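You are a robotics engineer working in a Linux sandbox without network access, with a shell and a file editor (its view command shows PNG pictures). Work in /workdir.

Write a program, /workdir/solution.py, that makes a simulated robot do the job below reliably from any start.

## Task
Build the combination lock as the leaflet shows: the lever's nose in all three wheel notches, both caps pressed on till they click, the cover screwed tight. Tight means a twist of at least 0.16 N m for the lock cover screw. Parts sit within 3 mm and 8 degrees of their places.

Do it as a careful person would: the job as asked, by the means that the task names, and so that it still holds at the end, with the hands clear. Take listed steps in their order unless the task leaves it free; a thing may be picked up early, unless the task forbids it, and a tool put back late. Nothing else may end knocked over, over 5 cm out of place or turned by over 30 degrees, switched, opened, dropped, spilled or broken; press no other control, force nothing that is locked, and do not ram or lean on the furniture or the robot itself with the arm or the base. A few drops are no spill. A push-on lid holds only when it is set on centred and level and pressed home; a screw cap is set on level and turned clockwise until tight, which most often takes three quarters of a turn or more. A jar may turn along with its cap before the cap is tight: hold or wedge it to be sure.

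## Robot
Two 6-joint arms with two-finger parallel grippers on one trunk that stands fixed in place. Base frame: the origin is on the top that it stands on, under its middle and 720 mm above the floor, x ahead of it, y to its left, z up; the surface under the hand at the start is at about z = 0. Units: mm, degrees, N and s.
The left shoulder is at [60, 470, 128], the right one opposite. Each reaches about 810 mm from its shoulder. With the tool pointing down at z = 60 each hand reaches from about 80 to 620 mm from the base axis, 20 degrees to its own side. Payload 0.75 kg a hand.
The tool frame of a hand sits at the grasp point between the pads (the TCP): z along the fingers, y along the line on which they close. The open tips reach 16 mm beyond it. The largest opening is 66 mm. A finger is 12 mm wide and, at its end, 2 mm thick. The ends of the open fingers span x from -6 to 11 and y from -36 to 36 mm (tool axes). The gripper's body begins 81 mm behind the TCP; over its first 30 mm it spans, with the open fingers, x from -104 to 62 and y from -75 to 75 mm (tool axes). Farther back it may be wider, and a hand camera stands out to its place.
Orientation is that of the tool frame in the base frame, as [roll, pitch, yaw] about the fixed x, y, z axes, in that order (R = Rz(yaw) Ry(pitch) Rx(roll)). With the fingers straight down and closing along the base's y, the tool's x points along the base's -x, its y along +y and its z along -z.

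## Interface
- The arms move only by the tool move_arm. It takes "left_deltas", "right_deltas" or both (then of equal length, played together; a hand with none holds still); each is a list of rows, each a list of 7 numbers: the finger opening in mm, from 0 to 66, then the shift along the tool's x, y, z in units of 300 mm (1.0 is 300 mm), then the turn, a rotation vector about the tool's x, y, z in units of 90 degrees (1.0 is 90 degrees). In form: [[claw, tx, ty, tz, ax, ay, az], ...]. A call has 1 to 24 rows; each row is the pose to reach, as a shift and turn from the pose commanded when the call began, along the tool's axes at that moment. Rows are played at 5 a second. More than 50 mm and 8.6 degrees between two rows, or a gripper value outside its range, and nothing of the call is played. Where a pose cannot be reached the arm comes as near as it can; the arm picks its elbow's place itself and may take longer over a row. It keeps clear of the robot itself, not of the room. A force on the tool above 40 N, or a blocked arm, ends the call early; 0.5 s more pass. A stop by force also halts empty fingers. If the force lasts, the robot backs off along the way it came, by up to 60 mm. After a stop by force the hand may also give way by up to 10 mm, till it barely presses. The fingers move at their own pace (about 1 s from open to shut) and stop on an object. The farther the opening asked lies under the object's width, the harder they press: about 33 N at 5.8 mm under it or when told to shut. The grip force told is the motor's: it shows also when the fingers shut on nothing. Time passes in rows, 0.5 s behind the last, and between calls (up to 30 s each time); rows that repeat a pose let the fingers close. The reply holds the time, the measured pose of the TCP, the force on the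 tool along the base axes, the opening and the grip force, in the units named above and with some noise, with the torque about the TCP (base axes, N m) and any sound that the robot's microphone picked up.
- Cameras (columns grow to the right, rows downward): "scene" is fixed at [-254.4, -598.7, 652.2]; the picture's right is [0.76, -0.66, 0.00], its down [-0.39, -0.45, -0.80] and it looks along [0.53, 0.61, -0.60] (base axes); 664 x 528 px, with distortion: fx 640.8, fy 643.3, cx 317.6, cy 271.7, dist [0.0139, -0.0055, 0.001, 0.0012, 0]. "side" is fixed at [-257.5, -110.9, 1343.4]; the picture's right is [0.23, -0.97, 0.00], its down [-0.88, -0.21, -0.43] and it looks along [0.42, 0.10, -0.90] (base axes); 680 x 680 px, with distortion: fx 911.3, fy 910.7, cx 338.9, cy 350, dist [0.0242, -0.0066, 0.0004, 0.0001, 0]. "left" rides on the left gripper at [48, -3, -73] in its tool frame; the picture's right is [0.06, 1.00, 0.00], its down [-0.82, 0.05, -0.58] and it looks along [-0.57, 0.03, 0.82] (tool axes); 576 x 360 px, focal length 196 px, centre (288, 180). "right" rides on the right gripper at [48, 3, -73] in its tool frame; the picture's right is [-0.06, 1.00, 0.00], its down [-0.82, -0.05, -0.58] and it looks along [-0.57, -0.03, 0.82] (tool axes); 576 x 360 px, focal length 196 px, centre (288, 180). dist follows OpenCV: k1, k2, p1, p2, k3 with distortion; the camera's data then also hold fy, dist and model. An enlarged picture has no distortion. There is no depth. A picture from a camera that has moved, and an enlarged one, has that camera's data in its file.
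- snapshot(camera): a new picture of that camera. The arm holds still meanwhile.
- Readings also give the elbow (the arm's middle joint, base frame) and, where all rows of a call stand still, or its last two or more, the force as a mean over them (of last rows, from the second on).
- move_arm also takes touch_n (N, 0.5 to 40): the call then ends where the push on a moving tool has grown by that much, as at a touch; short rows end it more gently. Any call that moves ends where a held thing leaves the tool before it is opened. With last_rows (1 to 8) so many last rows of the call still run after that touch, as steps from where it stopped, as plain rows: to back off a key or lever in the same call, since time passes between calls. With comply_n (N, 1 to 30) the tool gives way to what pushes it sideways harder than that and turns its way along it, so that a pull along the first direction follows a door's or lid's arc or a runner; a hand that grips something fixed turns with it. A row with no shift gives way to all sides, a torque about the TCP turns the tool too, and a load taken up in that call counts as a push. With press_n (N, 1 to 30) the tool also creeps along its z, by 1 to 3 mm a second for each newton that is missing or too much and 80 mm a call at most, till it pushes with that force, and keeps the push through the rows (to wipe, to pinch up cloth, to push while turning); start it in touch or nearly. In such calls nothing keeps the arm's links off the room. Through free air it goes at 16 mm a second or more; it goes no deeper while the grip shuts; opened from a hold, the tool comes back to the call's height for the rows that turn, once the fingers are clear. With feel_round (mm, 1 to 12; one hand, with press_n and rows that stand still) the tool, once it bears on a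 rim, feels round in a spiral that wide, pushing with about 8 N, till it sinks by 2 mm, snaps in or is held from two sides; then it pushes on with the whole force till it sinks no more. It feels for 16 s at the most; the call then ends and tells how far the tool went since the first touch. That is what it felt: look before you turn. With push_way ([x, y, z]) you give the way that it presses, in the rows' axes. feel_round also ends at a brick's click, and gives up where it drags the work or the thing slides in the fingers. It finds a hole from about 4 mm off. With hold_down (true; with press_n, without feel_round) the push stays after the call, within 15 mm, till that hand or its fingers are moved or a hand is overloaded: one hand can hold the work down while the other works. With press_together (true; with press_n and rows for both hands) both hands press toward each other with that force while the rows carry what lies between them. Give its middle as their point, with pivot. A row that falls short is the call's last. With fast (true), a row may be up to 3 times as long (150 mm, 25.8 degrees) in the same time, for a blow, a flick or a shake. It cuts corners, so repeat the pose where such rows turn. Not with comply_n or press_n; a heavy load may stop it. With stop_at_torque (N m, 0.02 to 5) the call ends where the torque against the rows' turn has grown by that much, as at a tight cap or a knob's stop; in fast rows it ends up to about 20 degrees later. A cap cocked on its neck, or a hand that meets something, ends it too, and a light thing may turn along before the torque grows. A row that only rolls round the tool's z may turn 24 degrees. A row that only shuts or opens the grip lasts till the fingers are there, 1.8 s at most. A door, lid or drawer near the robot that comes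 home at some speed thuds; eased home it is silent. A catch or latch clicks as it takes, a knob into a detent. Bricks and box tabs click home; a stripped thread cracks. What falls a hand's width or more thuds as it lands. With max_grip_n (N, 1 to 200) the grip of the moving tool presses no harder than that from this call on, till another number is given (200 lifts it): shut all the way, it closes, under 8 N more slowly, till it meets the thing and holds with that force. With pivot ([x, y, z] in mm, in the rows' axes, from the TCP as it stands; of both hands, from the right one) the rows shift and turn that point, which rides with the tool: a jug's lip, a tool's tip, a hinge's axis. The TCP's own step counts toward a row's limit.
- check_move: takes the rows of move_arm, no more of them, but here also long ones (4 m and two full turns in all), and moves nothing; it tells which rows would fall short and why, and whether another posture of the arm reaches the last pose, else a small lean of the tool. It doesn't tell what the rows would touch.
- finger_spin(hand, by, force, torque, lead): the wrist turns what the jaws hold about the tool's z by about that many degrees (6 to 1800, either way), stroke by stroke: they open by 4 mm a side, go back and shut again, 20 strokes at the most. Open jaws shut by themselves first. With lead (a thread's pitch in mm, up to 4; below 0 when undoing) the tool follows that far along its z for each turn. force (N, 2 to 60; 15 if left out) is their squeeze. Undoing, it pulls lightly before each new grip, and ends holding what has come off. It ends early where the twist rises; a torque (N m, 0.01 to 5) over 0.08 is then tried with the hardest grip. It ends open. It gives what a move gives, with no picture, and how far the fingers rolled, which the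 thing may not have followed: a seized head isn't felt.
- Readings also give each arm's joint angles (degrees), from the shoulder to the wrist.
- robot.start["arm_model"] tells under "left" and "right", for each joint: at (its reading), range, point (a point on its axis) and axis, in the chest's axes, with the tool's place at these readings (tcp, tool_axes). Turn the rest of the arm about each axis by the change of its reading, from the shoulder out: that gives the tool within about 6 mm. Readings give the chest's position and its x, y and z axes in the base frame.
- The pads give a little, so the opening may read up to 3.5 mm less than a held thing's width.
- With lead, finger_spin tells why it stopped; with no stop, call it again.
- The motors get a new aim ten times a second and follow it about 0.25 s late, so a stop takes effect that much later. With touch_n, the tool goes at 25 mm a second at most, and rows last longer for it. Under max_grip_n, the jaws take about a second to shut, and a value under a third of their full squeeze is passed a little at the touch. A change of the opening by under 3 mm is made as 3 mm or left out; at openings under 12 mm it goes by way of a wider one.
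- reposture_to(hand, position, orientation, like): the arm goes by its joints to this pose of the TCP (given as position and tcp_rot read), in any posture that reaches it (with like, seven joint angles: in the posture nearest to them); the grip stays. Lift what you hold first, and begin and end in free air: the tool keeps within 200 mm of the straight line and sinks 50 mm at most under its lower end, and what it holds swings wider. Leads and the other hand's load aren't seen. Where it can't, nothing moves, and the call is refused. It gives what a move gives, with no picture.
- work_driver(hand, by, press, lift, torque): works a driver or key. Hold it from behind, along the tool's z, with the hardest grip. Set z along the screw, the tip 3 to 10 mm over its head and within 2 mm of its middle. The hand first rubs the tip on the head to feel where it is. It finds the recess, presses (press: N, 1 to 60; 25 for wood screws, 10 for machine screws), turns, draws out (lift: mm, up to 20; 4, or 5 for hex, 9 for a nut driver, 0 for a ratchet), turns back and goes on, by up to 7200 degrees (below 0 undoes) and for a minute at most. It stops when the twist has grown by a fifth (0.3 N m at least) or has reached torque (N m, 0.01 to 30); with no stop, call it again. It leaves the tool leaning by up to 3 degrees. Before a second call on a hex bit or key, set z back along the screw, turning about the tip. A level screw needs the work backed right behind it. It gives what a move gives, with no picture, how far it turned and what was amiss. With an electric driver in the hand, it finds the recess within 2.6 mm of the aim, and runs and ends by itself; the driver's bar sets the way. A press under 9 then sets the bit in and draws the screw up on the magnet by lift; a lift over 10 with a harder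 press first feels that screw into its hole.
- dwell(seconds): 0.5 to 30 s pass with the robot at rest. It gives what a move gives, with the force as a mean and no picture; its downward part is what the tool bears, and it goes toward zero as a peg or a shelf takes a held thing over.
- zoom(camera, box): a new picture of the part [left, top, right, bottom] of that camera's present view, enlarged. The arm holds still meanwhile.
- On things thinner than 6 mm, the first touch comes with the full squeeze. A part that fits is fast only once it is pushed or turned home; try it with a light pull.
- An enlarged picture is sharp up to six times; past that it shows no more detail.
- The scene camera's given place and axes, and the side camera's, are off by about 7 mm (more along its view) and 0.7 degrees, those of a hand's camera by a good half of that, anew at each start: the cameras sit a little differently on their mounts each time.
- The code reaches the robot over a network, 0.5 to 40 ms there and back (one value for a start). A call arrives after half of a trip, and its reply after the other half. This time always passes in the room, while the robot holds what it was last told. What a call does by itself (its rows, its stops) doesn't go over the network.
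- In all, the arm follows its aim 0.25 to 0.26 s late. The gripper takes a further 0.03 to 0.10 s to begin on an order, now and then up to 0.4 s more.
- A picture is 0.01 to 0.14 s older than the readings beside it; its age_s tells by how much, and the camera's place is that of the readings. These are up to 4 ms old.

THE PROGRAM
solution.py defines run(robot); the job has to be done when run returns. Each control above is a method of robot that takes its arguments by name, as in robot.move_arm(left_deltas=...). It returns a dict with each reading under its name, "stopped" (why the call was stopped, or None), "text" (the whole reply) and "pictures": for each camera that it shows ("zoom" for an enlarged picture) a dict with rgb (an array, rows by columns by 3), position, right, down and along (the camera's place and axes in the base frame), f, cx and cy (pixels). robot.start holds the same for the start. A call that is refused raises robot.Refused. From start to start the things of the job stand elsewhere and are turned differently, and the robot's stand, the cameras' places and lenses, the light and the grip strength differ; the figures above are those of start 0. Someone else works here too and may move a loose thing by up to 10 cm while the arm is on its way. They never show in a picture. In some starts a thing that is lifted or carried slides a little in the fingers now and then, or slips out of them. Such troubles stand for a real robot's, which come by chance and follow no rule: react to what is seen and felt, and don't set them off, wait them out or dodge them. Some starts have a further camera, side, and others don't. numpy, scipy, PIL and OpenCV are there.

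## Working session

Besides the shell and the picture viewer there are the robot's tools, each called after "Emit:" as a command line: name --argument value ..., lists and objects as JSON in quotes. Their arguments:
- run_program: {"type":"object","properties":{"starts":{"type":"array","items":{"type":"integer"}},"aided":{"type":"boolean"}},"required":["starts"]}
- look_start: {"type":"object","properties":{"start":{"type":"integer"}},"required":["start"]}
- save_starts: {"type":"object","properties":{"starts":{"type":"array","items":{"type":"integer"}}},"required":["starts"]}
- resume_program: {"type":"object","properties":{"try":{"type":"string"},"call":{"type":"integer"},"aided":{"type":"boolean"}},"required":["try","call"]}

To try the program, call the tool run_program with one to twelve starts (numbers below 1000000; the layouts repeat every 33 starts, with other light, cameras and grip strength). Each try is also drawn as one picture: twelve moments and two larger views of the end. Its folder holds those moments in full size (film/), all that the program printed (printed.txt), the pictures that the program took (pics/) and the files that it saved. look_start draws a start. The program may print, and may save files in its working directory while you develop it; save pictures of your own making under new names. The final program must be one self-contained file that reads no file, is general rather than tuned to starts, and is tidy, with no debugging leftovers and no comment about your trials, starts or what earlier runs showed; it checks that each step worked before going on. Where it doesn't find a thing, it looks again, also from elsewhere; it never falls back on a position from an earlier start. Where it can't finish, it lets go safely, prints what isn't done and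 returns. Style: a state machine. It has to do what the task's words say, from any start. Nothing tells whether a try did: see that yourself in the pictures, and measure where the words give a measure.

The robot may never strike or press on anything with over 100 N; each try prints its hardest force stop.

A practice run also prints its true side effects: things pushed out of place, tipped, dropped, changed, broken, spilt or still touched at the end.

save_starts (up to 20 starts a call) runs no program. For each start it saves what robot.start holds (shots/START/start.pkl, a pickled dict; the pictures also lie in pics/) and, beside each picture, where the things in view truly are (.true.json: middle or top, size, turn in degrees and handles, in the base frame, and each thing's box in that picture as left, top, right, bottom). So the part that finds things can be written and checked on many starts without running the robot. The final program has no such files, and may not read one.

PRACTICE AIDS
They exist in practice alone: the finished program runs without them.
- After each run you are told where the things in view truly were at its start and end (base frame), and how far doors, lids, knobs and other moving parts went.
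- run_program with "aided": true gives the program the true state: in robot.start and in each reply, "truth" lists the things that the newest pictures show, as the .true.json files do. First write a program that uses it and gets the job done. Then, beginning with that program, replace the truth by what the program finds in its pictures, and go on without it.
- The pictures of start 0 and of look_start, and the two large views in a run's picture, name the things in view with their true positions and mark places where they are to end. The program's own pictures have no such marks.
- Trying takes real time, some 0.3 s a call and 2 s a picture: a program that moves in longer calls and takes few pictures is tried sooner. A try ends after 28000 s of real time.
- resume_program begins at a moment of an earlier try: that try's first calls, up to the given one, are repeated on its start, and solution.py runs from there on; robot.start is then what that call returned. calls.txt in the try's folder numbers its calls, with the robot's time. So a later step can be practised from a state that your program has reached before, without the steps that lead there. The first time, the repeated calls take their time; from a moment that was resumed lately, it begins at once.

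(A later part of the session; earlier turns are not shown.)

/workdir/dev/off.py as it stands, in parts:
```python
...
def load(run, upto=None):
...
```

```bash
cd /workdir && cat src/30_camera.py src/40_shape.py src/50_parts.py
```

```text
# ---------------------------------------------------------------- cameras and their calibration

class View:
    """A hand camera's picture and the true pose it was taken from."""

    def __init__(self, arm, picture):
        self.arm, self.rgb = arm, np.asarray(picture['rgb'], np.uint8)
        self.focal = float(picture['f'])
        self.centre = np.array([picture['cx'], picture['cy']]) - 0.5
        self.size = np.array(self.rgb.shape[1::-1])
        self.told_joints = arm.inverse(told_camera(picture) @ inv(arm.told_mount))
        self.width = arm.read('grip_width')
        self.correction = np.eye(4)
        self.update()

    def update(self):
        self.tool = self.arm.forward(self.told_joints + self.arm.offset)
        self.pose = self.tool @ self.arm.mount @ self.correction
        self.eye = self.pose[:3, 3]
        self.fingers = [(FINGER, place) for place in finger_poses(self.tool, self.width)]

    def project(self, points):
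        """Pixels and depths of points."""
        local = (points - self.eye) @ self.pose[:3, :3]
        depth = np.maximum(local[..., 2:], 1e-3)
        return self.focal * local[..., :2] / depth + self.centre, depth[..., 0]

    def inside(self, pixels, margin=2):
        return np.all((pixels >= margin) & (pixels < self.size - 1 - margin), -1)

    def on_plane(self, pixel, height):
        ray = self.pose[:3, :3] @ np.append((np.asarray(pixel) - self.centre) / self.focal, 1)
        return self.eye + ray * (height - self.eye[Z]) / ray[Z]

    def homography(self, corner, cell, height):
        """From a level grid (rows along x, columns along y) to pixels."""
        plane = np.array([[0, cell, corner[X]], [cell, 0, corner[Y]], [0, 0, height]], float)
        plane[:, 2] -= self.eye
        lens = np.array([[self.focal, 0, self.centre[0]], [0, self.focal, self.centre[1]], [0, 0, 1]])
        return lens @ self.pose[:3, :3].T @ plane

    def from_above(self, image, corner, cell, shape, height):
        """An image of this view laid onto a level grid."""
        return cv2.warpPerspective(image, self.homography(corner, cell, height), shape[::-1],
                                   flags=cv2.INTER_LINEAR | cv2.WARP_INVERSE_MAP)


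def bench_features(view, cell=0.7, size=720):
    """Upright SIFT features of a view laid onto the bench: pixels, places and descriptors."""
    corner = view.on_plane(view.size / 2, 0)[:2] - cell * size / 2
    grey = cv2.cvtColor(view.rgb, cv2.COLOR_RGB2GRAY).astype(np.float32)
    grey = np.clip(120 * (grey / np.median(grey)) ** 0.6, 1, 255)
    flat = view.from_above(grey, corner, cell, (size, size), 5).astype(np.uint8)
    sift = cv2.SIFT_create(1300, contrastThreshold=0.008)
    found = sift.detect(flat, cv2.erode((flat > 0).astype(np.uint8), np.ones((15, 15))))
    keys = list({key.pt: key for key in found}.values())
    for key in keys:
        key.angle = 0
    keys, descriptors = sift.compute(flat, keys)
    if len(keys) < 12:
        return np.zeros((0, 2)), np.zeros((0, 2)), np.zeros((0, 128), np.float32)
    spots = np.array([key.pt for key in keys]) - 0.25
    places = corner + cell * spots[:, ::-1]
    pixels, _ = view.project(np.c_[places, np.full(len(places), 5)])
    return pixels, places, np.sqrt(descriptors / descriptors.sum(1, keepdims=True))


def match_features(first, second, reach=75):
    """Index pairs of the features that two views share."""
    (_, here, mine), (_, there, yours) = first, second
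    if min(len(here), len(there)) < 12 or norm(here.mean(0) - there.mean(0)) > 330:
        return np.zeros((0, 2), int)
    likeness = mine @ yours.T
    for axis in (X, Y):
        likeness *= abs(here[:, axis, None].astype(np.float32) - there[:, axis].astype(np.float32)) < reach
    rows, best = np.arange(len(here)), likeness.argmax(1)
    top, mutual = likeness[rows, best], likeness.argmax(0)[best] == rows
    likeness[rows, best] = 0
    good = rows[mutual & (top > 0.88) & (1 - top < 0.7 * (1 - likeness.max(1)))]
    if len(good) >= 12:
        _, agree = cv2.findHomography(here[good], there[best[good]], cv2.RANSAC, 4.0)
        if agree is not None and agree.sum() >= 12:
            return np.c_[good, best[good]][agree.ravel() > 0]
    return np.zeros((0, 2), int)


def feature_tracks(views):
    """Landmarks seen three times or more: for each sighting its view, landmark and pixel; their places."""
    features = [bench_features(view) for view in views]
    first = np.cumsum([0] + [len(f[0]) for f in features])
    pairs = np.vstack([match_features(features[i], features[j]) + first[[i, j]]
                       for i in range(len(views)) for j in range(i)])
    graph = sparse.coo_matrix((np.ones(len(pairs)), pairs.T), shape=(first[-1], first[-1]))
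    label = connected_components(graph, directed=False)[1]
    keep = np.bincount(label)[label] >= 3
    if keep.sum() < 300:
        raise Trouble('the pictures of the bench do not overlap')
    landmark = np.unique(label[keep], return_inverse=True)[1]
    pixels, places = (np.vstack([f[k] for f in features])[keep] for k in (0, 1))
    points = np.zeros((landmark.max() + 1, 3))
    points[landmark, :2] = places
    return np.repeat(np.arange(len(views)), np.diff(first))[keep], landmark, pixels, points


def camera_slopes(view):
    """How the camera moves, in its own axes, with the six joint offsets and with its mount."""
    joints = view.told_joints + view.arm.offset + 0.01 * np.eye(6)
    moved = view.arm.forward(joints) @ view.arm.mount @ view.correction
    return np.c_[100 * pose_step(inv(view.pose) @ moved).T, np.eye(6)]


def calibrate(arms, views, rounds=24):
    """Bundle adjustment of the joint offsets and camera mounts; gives the median error in pixels."""
    seen_in, landmark, pixels, points = feature_tracks(views)
    count, rows = len(views), np.repeat(np.arange(2 * len(pixels)), 9)
    columns = np.c_[6 * seen_in[:, None] + np.arange(6), 6 * count + 3 * landmark[:, None] + np.arange(3)]
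    spread = np.r_[np.tile([3.0] * 6 + [6.0] * 3 + [0.4] * 3, len(arms)), np.tile([0.3] * 3 + [0.06] * 3, count)]
    stiffness = (0.4 / spread) ** 2
    focal = np.array([view.focal for view in views])[seen_in, None]
    centre = np.array([view.centre for view in views])[seen_in]
    for turn in range(rounds):
        poses = np.array([view.pose for view in views])[seen_in]
        local = np.einsum('nji,nj->ni', poses[:, :3, :3], points[landmark] - poses[:, :3, 3])
        error = pixels - centre - focal * local[:, :2] / local[:, 2:]
        tolerance = max(0.6, 40 * 0.7 ** turn)
        weight = 1 / np.sqrt(1 + (error ** 2).sum(1) / tolerance ** 2)
        slope = np.zeros((len(local), 2, 3))
        slope[:, 0, 0] = slope[:, 1, 1] = focal[:, 0] / local[:, 2]
        slope[:, :, 2] = -focal * local[:, :2] / local[:, 2:] ** 2
        slope *= weight[:, None, None]
        blocks = np.concatenate([-slope, np.radians(np.cross(slope, local[:, None])),
                                 np.einsum('nak,njk->naj', slope, poses[:, :3, :3])], 2)
        jacobian = sparse.csr_matrix((blocks.ravel(), (rows, np.repeat(columns, 2, 0).ravel())))
        on_bench = np.zeros_like(points) + 1e-5
        on_bench[:, Z] += 0.1 / tolerance ** 2 / (1 + (points[:, Z] / (2 * tolerance)) ** 2) ** 2
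        normal = (jacobian.T @ jacobian + sparse.diags(np.r_[np.zeros(6 * count), on_bench.ravel()])).tocsr()
        pull = jacobian.T @ (error * weight[:, None]).ravel()
        pull[6 * count + Z::3] -= on_bench[:, Z] * points[:, Z]
        cameras, marks = slice(6 * count), slice(6 * count, None)
        loose = normal[marks, marks].tobsr((3, 3))
        loose.data[:] = inv(loose.data)
        coupling = normal[cameras, marks]
        reduced = normal[cameras, cameras].toarray() - (coupling @ loose @ coupling.T).toarray()
        chain = np.c_[np.zeros((6 * count, 12 * len(arms))), np.eye(6 * count)]
        for i, view in enumerate(views):
            k = arms.index(view.arm)
            chain[6 * i:6 * i + 6, 12 * k:12 * k + 12] = camera_slopes(view)
        now = np.concatenate([np.r_[arm.offset, pose_step(inv(arm.told_mount) @ arm.mount)] for arm in arms]
                             + [pose_step(view.correction) for view in views])
        step = np.linalg.solve(chain.T @ reduced @ chain + np.diag(stiffness),
                               chain.T @ (pull[cameras] - coupling @ (loose @ pull[marks])) - stiffness * now)
        points += np.clip(loose @ (pull[marks] - coupling.T @ (chain @ step)), -40, 40).reshape(-1, 3)
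        for arm, change in zip(arms, step[:12 * len(arms)].reshape(-1, 12)):
            arm.offset, arm.aim = arm.offset + change[:6], arm.aim + change[:6]
            arm.mount = arm.mount @ small_pose(change[6:])
        for view, change in zip(views, step[12 * len(arms):].reshape(-1, 6)):
            view.correction = view.correction @ small_pose(change)
            view.update()
    return float(np.median(norm(error, axis=1)))


# ---------------------------------------------------------------- shapes and how they are fitted to pictures

class Shape:
    """A rigid thing as convex solids, fixed edges and round walls whose outline depends on the view."""

    def __init__(self, spacing):
        self.spacing, self.edges, self.walls, self.solids = spacing, [], [], []

    def along(self, length):
        count = int(np.clip(np.ceil(length / self.spacing), 2, 48))
        return (np.arange(count)[:, None] + 0.5) / count

    def lines(self, *corners):
        for a, b in zip(np.array(corners, float), np.array(corners[1:], float)):
            points = a + self.along(norm(b - a)) * (b - a)
            self.edges.append(np.c_[points, np.tile(unit(b - a), (len(points), 1))])
        return self

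    def ring(self, radius, z, at=(0, 0), gap=0.0):
        """A level circle, open by `gap` degrees to either side of the x axis."""
        angle = np.radians(gap + (360 - 2 * gap) * self.along(max(2 * np.pi * radius, 16 * self.spacing)))
        cos, sin, zero = np.cos(angle), np.sin(angle), 0 * angle
        self.edges.append(np.c_[at[0] + radius * cos, at[1] + radius * sin, z + zero, -sin, cos, zero])
        return self

    def box(self, xs, ys, zs, rounding=0.0):
        """A block; rounded edges show a little inside its corners."""
        low, high = np.array([xs, ys, zs], float).T + [[0.3 * rounding], [-0.3 * rounding]]
        self.solids.append(np.array(list(product(*zip(low, high)))))
        for axis, corner in product(range(3), self.solids[-1]):
            if corner[axis] == low[axis]:
                step = np.eye(3)[axis]
                self.lines(corner + rounding * step, corner + (high[axis] - low[axis] - rounding) * step)
        return self

    def lathe(self, *profile, at=(0, 0), gap=0.0):
        """A round body through (radius, height) points, from the bottom up."""
        around = np.radians(np.arange(0, 360, 22.5))
        rims = [np.c_[at[0] + r * np.cos(around), at[1] + r * np.sin(around), z + 0 * around] for r, z in profile]
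        self.solids.append(np.vstack(rims))
        for (r0, z0), (r1, z1) in zip(profile, profile[1:]):
            for t in self.along(np.hypot(r1 - r0, z1 - z0))[:, 0]:
                self.walls.append([*at, r0 + t * (r1 - r0), z0 + t * (z1 - z0), (r1 - r0) / (z1 - z0)])
        for radius, z in profile:
            self.ring(radius, z, at, gap)
        return self

    @cached_property
    def corners(self):
        return np.vstack(self.solids)

    @cached_property
    def middle(self):
        return (self.corners.min(0) + self.corners.max(0)) / 2

    @cached_property
    def radius(self):
        return norm(self.corners - self.middle, axis=1).max()

    @cached_property
    def faces(self):
        return [np.unique(ConvexHull(solid).equations.round(4), axis=0) for solid in self.solids]

    def outline(self, eye):
        """Points and directions of all edges as seen from `eye`, hidden ones included."""
        edges = list(self.edges)
        if self.walls:
            x, y, radius, z, slope = np.array(self.walls).T
            cosine = (radius + slope * (eye[Z] - z)) / np.hypot(eye[X] - x, eye[Y] - y)
            seen = abs(cosine) < 0.97
            for side in (-1, 1):
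                angle = np.arctan2(eye[Y] - y, eye[X] - x) + side * np.arccos(np.clip(cosine, -1, 1))
                cos, sin = np.cos(angle), np.sin(angle)
                edges.append(np.c_[x + radius * cos, y + radius * sin, z, slope * cos, slope * sin, 1 + 0 * z][seen])
        edges = np.vstack(edges)
        return edges[:, :3], unit(edges[:, 3:])

    def hides(self, points, eye, margin):
        """Which points the solids, grown by `margin`, hide from `eye`."""
        hidden = np.zeros(len(points), bool)
        for faces in self.faces:
            start = faces[:, :3] @ points.T + faces[:, 3:] - margin
            rise = faces[:, :3] @ eye[:, None] + faces[:, 3:] - margin - start
            cross = -start / np.where(rise == 0, 1e-9, rise)
            enter = np.where(rise < 0, cross, 0).max(0)
            hidden |= np.maximum(enter, 0) < np.where(rise >= 0, cross, 1).min(0)
        return hidden


def finger_poses(tool, width):
    return [tool @ rot(Z, turn) @ shift(y=width / 2) for turn in (0, 180)]


def seen_edges(shape, pose, view, others=()):
    """The edge samples of a placed shape that a view shows: points, pixels, normals and pixels per mm."""
    eye = apply(inv(pose), view.eye)
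    points, tangents = shape.outline(eye)
    keep = view.inside(view.project(apply(pose, points))[0], 4)
    keep[keep] = ~shape.hides(points[keep], eye, -0.08)
    points, tangents = apply(pose, points[keep]), tangents[keep] @ pose[:3, :3].T
    keep = np.ones(len(points), bool)
    for other, place in [*others, *view.fingers]:
        if other is not shape:
            keep[keep] = ~other.hides(apply(inv(place), points[keep]), apply(inv(place), view.eye), 0.4)
    pixels, depth = view.project(points[keep])
    along = view.project(points[keep] + 0.1 * tangents[keep])[0] - pixels
    return points[keep], pixels, unit(along)[:, ::-1] * [1, -1], view.focal / depth


@lru_cache(maxsize=12)
def log_picture(view, level):
    if level:
        return cv2.pyrDown(log_picture(view, level - 1))
    return cv2.GaussianBlur(np.log(view.rgb.astype(np.float32) + 15), (0, 0), 0.8)


def sample(image, pixels):
    flat = pixels.reshape(len(pixels), -1, 2).astype(np.float32)
    values = cv2.remap(image, flat, None, cv2.INTER_LINEAR, borderMode=cv2.BORDER_REPLICATE)
    return values.reshape(pixels.shape[:-1] + image.shape[2:])


def edge_strength(across, along):
    """0 to 1, from the changes of log colour across and along an expected edge."""
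    contrast = np.maximum(np.sqrt(np.maximum((across ** 2).sum(-1) - 3 * (along ** 2).sum(-1), 0)) - 0.015, 0)
    return contrast / (contrast + 0.1)


def find_edges(view, pixels, normals, reach):
    """Offsets along the normals to edges within about `reach` pixels, and how strong these are."""
    level = int(np.clip(np.ceil(np.log2(np.median(reach) / 3.2)), 0, 4))
    taps = np.arange(-10, 11)
    tangents = normals[:, ::-1] * [-1, 1]
    spots = (pixels[:, None, None] / 2 ** level + taps[:, None, None] * normals[:, None, None]
             + np.array([-1, 0, 1])[:, None] * tangents[:, None, None])
    strip = sample(log_picture(view, level), spots)
    strength = edge_strength((strip[:, 2:] - strip[:, :-2]).mean(2), strip[:, 1:-1, 2] - strip[:, 1:-1, 0])
    before, peak, after = strength[:, :-2], strength[:, 1:-1], strength[:, 2:]
    offset = (taps[2:-2] + (before - after) / np.minimum(2 * (before + after - 2 * peak), -1e-6)) * 2 ** level
    weight = np.where((peak > before) & (peak >= after), peak * np.exp(-0.5 * (offset / reach[:, None]) ** 2), 0)
    return (weight ** 2 * offset).sum(1) / ((weight ** 2).sum(1) + 1e-9), weight.max(1)


@dataclass
class Fit:
    pose: np.ndarray
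    score: float = 0.0
    seen: int = 0


def fit(shape, pose, views, spread, reach, axes=np.eye(4), others=(), slack=0.3):
    """Fit a shape's pose to the edges in some views.

    `spread` is how far each shift and turn along `axes` may go, `reach` how far off the edges may be
    at first, and `slack` how far the views may disagree. The score is the share of edges found.
    """
    frame = make_pose(apply(pose, shape.middle), axes[:3, :3])
    state = np.zeros(6 + 2 * len(views))
    stiffness = 1 / np.r_[spread, np.full(2 * len(views), slack if len(views) > 1 else 1e-3)] ** 2
    for blur in np.geomspace(reach, 0.3, 4 + int(2 * np.log2(max(reach / 0.3, 1)))).tolist() + [0.3]:
        placed = frame @ small_pose(state[:6]) @ inv(frame) @ pose
        normal, pull, found = np.diag(stiffness), -stiffness * state, []
        for i, view in enumerate(views):
            points, pixels, normals, scale = seen_edges(shape, placed, view, others)
            if len(points) < 6:
                continue
            drift = slice(6 + 2 * i, 8 + 2 * i)
            width = np.hypot(blur * scale, 0.8)
            offset, strength = find_edges(view, pixels + scale[:, None] * state[drift], normals, width)
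            lean = ((pixels - view.centre) * normals).sum(1) / view.focal
            push = np.c_[normals, -lean] @ view.pose[:3, :3].T @ frame[:3, :3]
            slopes = np.zeros((len(points), len(state)))
            slopes[:, :3], slopes[:, drift] = push, normals
            slopes[:, 3:6] = np.radians(np.cross(apply(inv(frame), points) - state[:3], push))
            weight = strength * (scale / width) ** 2 * min(1.0, 60 / len(points))
            normal += slopes.T @ (weight[:, None] * slopes)
            pull += slopes.T @ (weight * offset / scale)
            found.append(strength)
        state += np.linalg.solve(normal, pull)
    found = np.concatenate(found + [np.zeros(1)])
    return Fit(frame @ small_pose(state[:6]) @ inv(frame) @ pose, float(found.mean()), len(found) - 1)


FINGER = Shape(2.0)
FINGER.solids.append(np.array([[x,y,16] for x in(-6,11) for y in(0,2)]+[[x,y,-60] for x in(-12,14) for y in(0,30)],float))
```

```bash
cd /workdir && cat dev/log.py dev/fake.py dev/off.py dev/e5.py mont.py
```

```text
import pickle, time
np.set_printoptions(precision=2, suppress=True, linewidth=200)
LOG = []
def _strip(r):
    d = {k: v for k, v in r.items() if k != 'pictures'}
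    d['pictures'] = {c: {k: v for k, v in p.items() if k != 'rgb'} for c, p in (r.get('pictures') or {}).items()}
    return d
class Logged:
    def __init__(s, robot):
        s.robot = robot; s.start = robot.start; s.Refused = robot.Refused
        LOG.append(('start', {}, _strip(robot.start)))
    def __getattr__(s, name):
        def f(**kw):
            r = getattr(s.robot, name)(**kw); LOG.append((name, kw, _strip(r))); return r
        return f
def save_log(): pickle.dump(LOG, open('log.pkl', 'wb'))
_out = None
def note(*a):
    global _out
    if _out is None: _out = open('notes.txt', 'a')
    print(f'[{len(LOG)-1}]', *a, file=_out, flush=True)
"""kinematic stand-in for the robot, to catch slips in the code"""
import pickle, numpy as np
from scipy.spatial.transform import Rotation as Rot
class Fake:
    class Refused(Exception): pass
    def __init__(s, n=0):
        s.start = pickle.load(open(f'/workdir/shots/{n}/start.pkl', 'rb')); s.r = {k: v for k, v in s.start.items() if k != 'pictures'}; s.t = 0
        s.P = {h: (np.array(s.r[h + '_position']), Rot.from_euler('xyz', s.r[h + '_tcp_rot'], degrees=True)) for h in ('left', 'right')}
    def rep(s):
        r = dict(s.r, stopped=None, t=s.t)
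        for h, (p, R) in s.P.items(): r[h + '_position'] = p; r[h + '_tcp_rot'] = R.as_euler('xyz', degrees=True)
        return r
    def move_arm(s, **k):
        for h in s.P:
            if h + '_deltas' in k:
                rows = np.array(k[h + '_deltas']); assert len(rows) <= 24
                d = np.diff(np.vstack([np.zeros(7), rows]), axis=0)
                assert np.linalg.norm(d[:, 1:4], axis=1).max() * 300 < 50, d; assert np.linalg.norm(d[:, 4:], axis=1).max() * 90 < 8.6, np.linalg.norm(d[:, 4:], axis=1) * 90
                p, R = s.P[h]; s.P[h] = (p + R.apply(rows[-1, 1:4] * 300), R * Rot.from_rotvec(rows[-1, 4:] * 90, degrees=True)); s.t += .2 * len(rows) + .55
        return s.rep()
    def reposture_to(s, hand, position, orientation, like=None):
        s.P[hand] = (np.array(position), Rot.from_euler('xyz', orientation, degrees=True)); return s.rep()
    def snapshot(s, camera): return {'pictures': {camera: s.start['pictures'][camera]}}
    def zoom(s, camera, box): return {'pictures': {'zoom': s.start['pictures'][camera]}}
"""offline access to logged runs"""
import pickle, glob, os, time, sys
from core import *
np.set_printoptions(precision=2, suppress=True, linewidth=200)
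class _R: pass
def load(run, upto=None):
    if not run.startswith('/'): run = '/workdir/runs/' + run
    L = pickle.load(open(run + '/log.pkl', 'rb'))
    R = _R(); R.start = L[0][2]; link = Link(R); arms = [Arm(link, 'left'), Arm(link, 'right')]
    fs = sorted((f for f in glob.glob(run + '/pics/*.png') if '/000_' not in f), key=lambda f: int(os.path.basename(f).split('_')[0]))
    files = dict(zip([i for i, l in enumerate(L) if l[0] in ('snapshot', 'zoom')], fs))
    views = []; truth = {}
    for i, (n, kw, r) in enumerate(L[:upto]):
        if 'left_position' in r: link.reading = r
        for t in r.get('truth') or []:
            key = t['name']
            if key in ('wheel spacer', 'lock cover screw'):
                k = 0
                while f'{key}{k}' in truth and norm(np.subtract(truth[f'{key}{k}']['centre'], t['centre'])) > 5: k += 1
                key = f'{key}{k}'
            truth.setdefault(key, t)
        if n in ('snapshot', 'zoom') and kw['camera'] in ('left', 'right'):
            p = dict(list(r['pictures'].values())[0]); p['rgb'] = cv2.imread(files[i])[..., ::-1].copy()
            v = View(arms[kw['camera'] == 'right'], p); v.i = i; v.kind = n; views.append(v)
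    return L, arms, views, truth
def calibrated(run):
    L, arms, views, truth = load(run); f = f'/workdir/runs/{run}/cal.pkl'
    if not os.path.exists(f):
        Z_ = [v for v in views[:72] if v.kind == 'zoom']; e = calibrate(arms, Z_)
        pickle.dump(([(a.offset, a.mount) for a in arms], {v.i: v.correction for v in Z_}, e), open(f, 'wb'))
    A, C, e = pickle.load(open(f, 'rb'))
    for a, (o, m) in zip(arms, A): a.offset, a.mount = o, m
    for v in views: v.correction = C.get(v.i, C.get(v.i + 1, np.eye(4))); v.update()
    return L, arms, views, truth
from mont import mont
def overlay(view, items, k=1, col=(0,255,0), crop=None):
    im = cv2.resize(np.clip(view.rgb[..., ::-1]*min(2.,110/np.median(view.rgb)),0,255).astype('uint8'), None, fx=k, fy=k, interpolation=cv2.INTER_CUBIC); allp = []
    for shape, pose in items:
        P, px, n, sc = seen_edges(shape, pose, view, [it for it in items if it[0] is not shape]); allp.append(px)
        for p, d in zip((px + .5) * k - .5, n):
            t = np.array([-d[1], d[0]]) * 1.5
            cv2.line(im, tuple(((p - t) * 16).astype(int)), tuple(((p + t) * 16).astype(int)), col, 1, cv2.LINE_AA, 4)
    if crop and len(np.vstack(allp)):
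        allp = np.vstack(allp) * k; c = (allp.min(0) + allp.max(0)) / 2; r = np.ptp(allp, axis=0).max() / 2 * 1.25 + 8
        M = np.array([[1, 0, r - c[0]], [0, 1, r - c[1]]]) * crop / (2 * r); im = cv2.warpAffine(im, M, (crop, crop), flags=cv2.INTER_LINEAR)
    return im
def measure(make, par, pose, views, spread, reach=2, fixed=(), others=(), slack=.3, rounds=14, end=.2):
    """fit pose and dimensions"""
    par = dict(par); keys = [k for k in par if k not in fixed]; p0 = np.array([par[k] for k in keys], float) + np.arange(1, len(keys) + 1) ** 2 * 1.3e-4 + .003
    frame = shift(*pose[:3, 3]); st = np.zeros(6 + 2 * len(views) + len(keys)); K = len(keys)
    stiff = 1 / np.r_[spread, np.full(2 * len(views), slack), np.full(K, 2.)] ** 2
    def build(s): return make(**{**par, **dict(zip(keys, p0 + s[len(s) - K:]))}), frame @ small_pose(s[:6]) @ inv(frame) @ pose
    for blur in list(np.geomspace(reach, end, rounds)) + [end] * 3:
        sh, T = build(st); N = np.diag(stiff); g = -stiff * st; alt = []
        for j in list(range(6)) + list(range(len(st) - K, len(st))):
            s = st.copy(); s[j] += 1e-4; alt.append((j, *build(s)))
        sc_all = []
        for i, v in enumerate(views):
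            P, px, n, sc = seen_edges(sh, T, v, others)
            if len(P) < 6: continue
            full = apply(T, sh.outline(apply(inv(T), v.eye))[0]); idx = np.array([np.argmin(norm(full - p, axis=1)) for p in P])
            w = np.hypot(blur * sc, .8); off, s_ = find_edges(v, px + sc[:, None] * st[6 + 2 * i:8 + 2 * i], n, w)
            J = np.zeros((len(P), len(st))); J[:, 6 + 2 * i:8 + 2 * i] = n
            for j, s2, T2 in alt:
                f2 = apply(T2, s2.outline(apply(inv(T2), v.eye))[0])
                if len(f2) == len(full): J[:, j] = ((v.project(f2[idx])[0] - px) * n).sum(1) / sc / 1e-4
            W = s_ * (sc / w) ** 2; N += J.T @ (W[:, None] * J); g += J.T @ (W * off / sc); sc_all.append(s_)
        st += np.linalg.solve(N, g)
    sd = np.sqrt(np.diag(inv(N)))
    print(' '.join(f'{k}={a:.2f}({b:.2f})' for k, a, b in zip(keys, p0 + st[len(st) - K:], sd[len(st) - K:])), 'score %.2f' % np.concatenate(sc_all).mean())
    sh, T = build(st); print('  pose', pose_step(T), 'drift', np.std(st[6:6 + 2 * len(views)]))
    return sh, T
def use_cal(arms, views, run):
    A, C, e = pickle.load(open(f'/workdir/runs/{run}/cal.pkl', 'rb'))
    for a, (o, m) in zip(arms, A): a.offset, a.mount = o, m
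    for v in views: v.update()
def tri(obs):
    A = np.zeros((3, 3)); b = np.zeros(3)
    for v, px in obs:
        d = unit(v.on_plane(px, 0) - v.eye); M = np.eye(3) - np.outer(d, d); A += M; b += M @ v.eye
    return np.linalg.solve(A, b)
BODY = np.array(list(product((-104, -50, 0, 70), (-75, 0, 75), (-81, -111, -200))) + [(0, 0, 16), (0, 45, 0), (0, -45, 0), (65, 0, -61)], float)
def feasible(arm, T):
    q = arm.inverse(T); ok = np.all((q > JOINT_LOW) & (q < JOINT_HIGH), -1) & (q[:, 2] > 20)
    P = apply(T, BODY)
    ok &= (P[..., 2].min(1) > 135) & (P[..., 0].max(1) < 570) & (P[..., 1].max(1) < 490) & (norm(T[:, :2, 3], axis=1) > 175) & (norm(P[..., :2], axis=-1).min(1) > 60) & (P[..., 0].min(1) > 20)
    if arm.side == 'left': ok &= arm.frames(np.nan_to_num(q))[0][:, 1, 3] < 490
    return ok, q
def survey(link, arm):
    ys = (60, 200, 340) if arm.side == 'left' else (-60, -190, -320)
    k = 0
    for lap in (0, 1):
        spots = [(x, y) for i, y in enumerate(ys) for x in (110, 260, 410)[::1 - 2 * (i % 2)]]
        for x, y in spots[::1 - 2 * lap]:
            yaw, way, slant = grid(np.arange(0, 360, 15), np.arange(0, 360, 30), (8, 18, 28))
            T = shift(x, y, 0) @ rot(Z, way) @ rot(Y, slant) @ rot(Z, yaw - way) @ DOWN @ shift(z=-320) @ rot(Y, 10) @ inv(shift(*arm.mount[:3, 3]))
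            ok, q = feasible(arm, T)
            want = 130 * np.sin(k * 0.9 + lap)
            cost = abs(q[:, 5] - want) / 30 + abs(wrap(way - 137.5 * k)) / 60 + abs(slant - (24 if k % 3 else 10)) / 10
            k += 1
            if not ok.any(): note('none', x, y); continue
            i = np.argmin(np.where(ok, cost, 1e9))
            arm.follow([q[i]], hold=1)
            note(arm.side, x, y, q[i], way[i], slant[i], arm.joints - q[i])
            link.call('snapshot', camera=arm.side); link.call('zoom', camera=arm.side, box=[144, 0, 432, 180])
def goto(arm, T, **k): return arm.follow([arm.inverse(T)], **k)
def settle_test(link, a):
    rng = np.random.default_rng(int(link.reading['left_position'][0] * 10))
    out = []
    for trial in range(8):
        T = shift(rng.uniform(240, 300), rng.uniform(40, 160), 135) @ rot(Z, rng.uniform(-150, 30)) @ DOWN
        goto(a, shift(z=40) @ T)
        qt = a.inverse(T); qup = a.inverse(shift(z=14) @ T); d = np.sign(qt - qup); d[[0, 3, 5]] = 1
        qup[[0, 3, 5]] -= (0.6, 1.0, 1.0)
        for it in range(5):
            a.follow([qup], speed=20)
            a.follow([qt], speed=5 if trial % 2 else 20, hold=1)
            e = a.joints - qt; ep = (a.pose - T)[:3, 3]
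            a.sag = a.sag - e * (1 if it == 0 else 0.5)
            out.append(('ilc', trial, it, e, ep))
            if it >= 3 or trial >= 4:
                pass
        if trial >= 4:
            for it in range(3):
                J = np.array([(a.forward(a.joints + np.eye(6)[j] * 0.01) - a.pose)[:2, 3] * 100 for j in (3, 4)]).T
                dq = np.linalg.solve(J, (T - a.pose)[:2, 3]); c = a.command.copy(); c[3:5] += dq
                b = c.copy(); b[3:5] -= d[3:5] * 1.2
                a.send([b, b, c, c]); a.aim[3:5] += dq
                out.append(('wrist', trial, it, a.joints - qt, (a.pose - T)[:3, 3]))
        for it in range(3):
            dq = a.inverse(shift(z=-4) @ a.pose) - a.joints
            a.follow([a.aim + dq], speed=2)
            out.append(('push', trial, it, a.joints - qt, (a.pose - T)[:3, 3]))
    pickle.dump(out, open('settle.pkl', 'wb'))
def run(robot):
    link = Link(Logged(robot)); L, R = Arm(link, 'left'), Arm(link, 'right')
    try:
        L.regain_step(); R.regain_step()
        goto(R, shift(300, -380, 230) @ rot(Z, 20) @ DOWN)
        survey(link, L)
        goto(L, shift(330, 330, 230) @ rot(Z, -30) @ DOWN)
        survey(link, R)
        goto(R, shift(300, -380, 230) @ rot(Z, 20) @ DOWN)
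        settle_test(link, L)
    finally:
        save_log()
import sys, cv2, numpy as np
def mont(files, out, cols=3, w=None, labels=True):
    ims=[cv2.imread(f) if isinstance(f,str) else f for f in files]
    if w: ims=[cv2.resize(i,(w,int(i.shape[0]*w/i.shape[1])),interpolation=cv2.INTER_AREA if w<i.shape[1] else cv2.INTER_CUBIC) for i in ims]
    H=max(i.shape[0] for i in ims); W=max(i.shape[1] for i in ims)
    rows=(len(ims)+cols-1)//cols
    M=np.zeros((rows*H,cols*W,3),np.uint8)
    for k,i in enumerate(ims):
        y,x=(k//cols)*H,(k%cols)*W
        M[y:y+i.shape[0],x:x+i.shape[1]]=i
        if labels and isinstance(files[k],str): cv2.putText(M,files[k][-32:],(x+3,y+14),0,0.45,(0,255,255),1)
    cv2.imwrite(out,M)
if __name__=='__main__':
    mont(sys.argv[4:],sys.argv[1],int(sys.argv[2]),int(sys.argv[3]) or None)
```

View /workdir/start0/pics/000_scene.png

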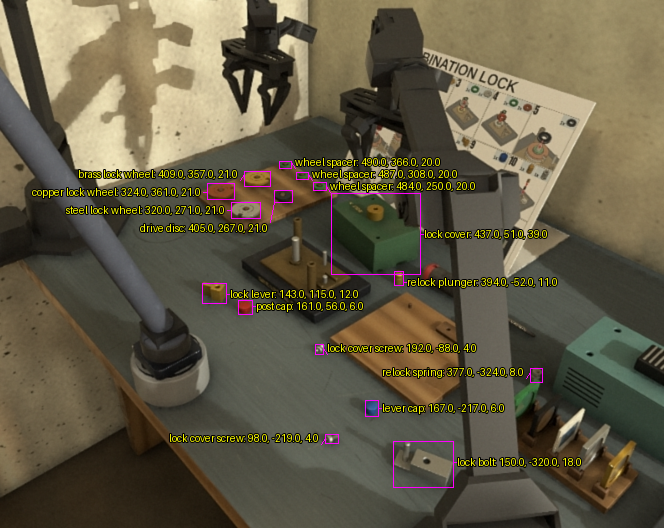

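```bash
cd /workdir && ls pics exp shots/0 shots/0/pics runs/008_start0 | head -100; python3 - <<'E'
import json
for t in json.load(open('/workdir/shots/0/pics/000_side.true.json')) if True else []:
    print(t if isinstance(t,str) else {k:v for k,v in t.items() if k!='box'})
E
cat /tmp/t2.py
```

```text
exp:
base.py
e1.py
e2.py
e3.py
e4.py
kin.py

pics:
m1.png
m2.png
m3.png

runs/008_start0:
cal.pkl
calls.txt
film
film.png
log.pkl
notes.txt
pics
printed.txt
settle.pkl
solution.py

shots/0:
pics
start.pkl

shots/0/pics:
000_left.json
000_left.png
000_left.true.json
000_right.json
000_right.png
000_right.true.json
000_scene.json
000_scene.png
000_scene.true.json
000_side.json
000_side.png
000_side.true.json
time_s
things
from dev.off import *
from mont import mont
def fmask(v):
    m=np.ones((360,576),np.uint8)
    k=v.focal/195.6
    for P in ([[0,130],[110,125],[245,105],[250,160],[170,360],[0,360]],[[576,150],[480,140],[345,112],[335,165],[420,360],[576,360]]):
        cv2.fillPoly(m,[((np.array(P)-[288,180])*k+v.centre).astype(np.int32)],0)
    return m
corner=np.array([-40,-440.]); cell=2; shape=(330,540)
out=[]
for s in sys.argv[1:]:
    L,arms,views,truth=calibrated('008_start'+s); t=time.time()
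    hs=np.r_[-4:24:2,24:124:4]
    S=np.zeros((len(hs),)+shape,np.float32)
    pre=[]
    for v in views:
        g=np.log(v.rgb.astype(np.float32).mean(2)+12)
        g=cv2.GaussianBlur(g,(0,0),1.0 if v.kind=='zoom' else 0.6)
        m=fmask(v).astype(np.float32); m[:2]=m[-2:]=0; m[:,:2]=m[:,-2:]=0
        u,w=np.meshgrid(np.arange(576),np.arange(360)); ray=unit(np.dstack([(u-v.centre[0])/v.focal,(w-v.centre[1])/v.focal,np.ones(u.shape)]))@v.pose[:3,:3].T
        m*=np.clip((-ray[...,2]-0.55)/0.15,0,1)
        pre.append(np.dstack([g,m]).astype(np.float32))
    for k,h in enumerate(hs):
        G=np.zeros(shape+(2,),np.float32); Q=np.zeros(shape,np.float32); N=Q.copy(); N2=Q.copy()
        for v,p in zip(views,pre):
            w=v.from_above(p,corner,cell,shape,h); m=cv2.erode(w[...,1].copy(),None); g=w[...,0].copy()
            gx=cv2.Sobel(g,-1,1,0,scale=1/8); gy=cv2.Sobel(g,-1,0,1,scale=1/8); n=m/np.sqrt(gx*gx+gy*gy+0.012**2)
            gx*=n; gy*=n; G[...,0]+=gx; G[...,1]+=gy; Q+=gx*gx+gy*gy; N+=m; N2+=m*m
        S[k]=((G**2).sum(2)-Q)/(N*N-N2+20)
    print(s,time.time()-t,'views',np.percentile(N,[10,50,90]))
    np.save(f'/tmp/S{s}.npy',S.astype(np.float16))
    B=np.array([cv2.GaussianBlur(x,(0,0),2) for x in S]); H=hs[B.argmax(0)]; C=B.max(0)
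    im=cv2.applyColorMap(np.clip(np.sqrt(np.maximum(H+4,0))*22,0,255).astype('uint8'),cv2.COLORMAP_JET)*np.clip(C/0.15,0,1)[...,None]
    st=[]
    for v,p in zip(views,pre):
        w=v.from_above(v.rgb,corner,cell,shape,5).astype(np.float16); w[v.from_above(p,corner,cell,shape,5)[...,1]<.9]=np.nan; st.append(w)
    mo=np.nan_to_num(np.nanmedian(np.array(st,np.float32),0))
    out+=[np.clip(mo[::-1,::-1,::-1]*100/np.median(mo),0,255).astype('uint8'),im.astype('uint8')[::-1,::-1]]
mont(out,'pics/m1.png',2,900)
```

```bash
cd /workdir && ls runs/001_start0/pics | grep png; cat runs/001_start0/calls.txt | cut -c1-200 | head -40; python3 - <<'E'
import json
for t in json.load(open('/workdir/shots/0/pics/000_side.true.json'))['things']:
    print({k:v for k,v in t.items() if k!='box'})
E
```

```text
000_left.png
000_right.png
000_scene.png
000_side.png
002_side.png
003_scene.png
004_zoom.png
005_zoom.png
006_zoom.png
007_zoom.png
008_zoom.png
009_zoom.png
010_zoom.png
011_zoom.png
012_zoom.png
013_zoom.png
014_zoom.png
015_zoom.png
016_zoom.png
017_zoom.png
018_zoom.png
019_zoom.png
1 2.2 s move_arm
2 2.2 s snapshot
3 2.3 s snapshot
4 2.3 s zoom
5 2.4 s zoom
6 2.5 s zoom
7 2.5 s zoom
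8 2.5 s zoom
9 2.6 s zoom
10 2.6 s zoom
11 2.7 s zoom
12 2.8 s zoom
13 2.8 s zoom
14 2.9 s zoom
15 2.9 s zoom
16 3.0 s zoom
17 3.0 s zoom
18 3.0 s zoom
19 3.1 s zoom
{'name': 'brass lock wheel', 'centre': [409.0, 357.0, 21.0], 'size': [54.0, 54.0, 5.0], 'yaw': -58.0, 'tilt': 0, 'foot_top_z': [18.0, 23.0]}
{'name': 'wheel spacer', 'centre': [490.0, 366.0, 20.0], 'size': [25.0, 25.0, 4.0], 'yaw': -93.0, 'tilt': 0, 'foot_top_z': [18.0, 22.0]}
{'name': 'steel lock wheel', 'centre': [320.0, 271.0, 21.0], 'size': [54.0, 54.0, 5.0], 'yaw': -153.0, 'tilt': 0, 'foot_top_z': [18.0, 23.0]}
{'name': 'wheel spacer', 'centre': [487.0, 308.0, 20.0], 'size': [25.0, 25.0, 4.0], 'yaw': -93.0, 'tilt': 0, 'foot_top_z': [18.0, 22.0]}
{'name': 'copper lock wheel', 'centre': [324.0, 361.0, 21.0], 'size': [54.0, 54.0, 5.0], 'yaw': -23.0, 'tilt': 0, 'foot_top_z': [18.0, 23.0]}
{'name': 'wheel spacer', 'centre': [484.0, 250.0, 20.0], 'size': [25.0, 25.0, 4.0], 'yaw': -93.0, 'tilt': 0, 'foot_top_z': [18.0, 22.0]}
{'name': 'drive disc', 'centre': [405.0, 267.0, 21.0], 'size': [35.0, 35.0, 6.0], 'yaw': -93.0, 'tilt': 0, 'foot_top_z': [18.0, 24.0]}
{'name': 'lock bolt', 'centre': [150.0, -320.0, 18.0], 'size': [65.0, 24.0, 36.0], 'yaw': -67.0, 'tilt': 0, 'foot_top_z': [0.0, 37.0]}
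{'name': 'lock lever', 'centre': [143.0, 115.0, 12.0], 'size': [35.0, 18.0, 23.0], 'yaw': -61.0, 'tilt': 0, 'foot_top_z': [0.0, 23.0]}
{'name': 'relock spring', 'centre': [377.0, -324.0, 8.0], 'size': [12.0, 12.0, 16.0], 'yaw': -1.0, 'tilt': 0, 'foot_top_z': [0.0, 16.0]}
{'name': 'relock plunger', 'centre': [394.0, -52.0, 11.0], 'size': [14.0, 13.0, 22.0], 'yaw': 170.0, 'tilt': 0, 'foot_top_z': [0.0, 22.0]}
{'name': 'lock cover', 'centre': [437.0, 51.0, 39.0], 'size': [138.0, 92.0, 78.0], 'yaw': 79.0, 'tilt': 0, 'foot_top_z': [0.0, 78.0]}
{'name': 'post cap', 'centre': [161.0, 56.0, 6.0], 'size': [21.0, 21.0, 12.0], 'yaw': 44.0, 'tilt': 0, 'foot_top_z': [0.0, 13.0]}
{'name': 'lever cap', 'centre': [167.0, -217.0, 6.0], 'size': [16.0, 16.0, 12.0], 'yaw': -114.0, 'tilt': 0, 'foot_top_z': [0.0, 13.0]}
{'name': 'lock cover screw', 'centre': [192.0, -88.0, 4.0], 'size': [11.0, 11.0, 16.0], 'yaw': 26.0, 'tilt': 75, 'foot_top_z': [-3.0, 12.0]}
{'name': 'lock cover screw', 'centre': [98.0, -219.0, 4.0], 'size': [11.0, 11.0, 16.0], 'yaw': -57.0, 'tilt': 76, 'foot_top_z': [-4.0, 13.0]}
```

```bash
cd /workdir && python3 mont.py pics/m1.png 3 600 runs/001_start0/pics/00[4-9]_zoom.png
```

```text
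(no output)
```

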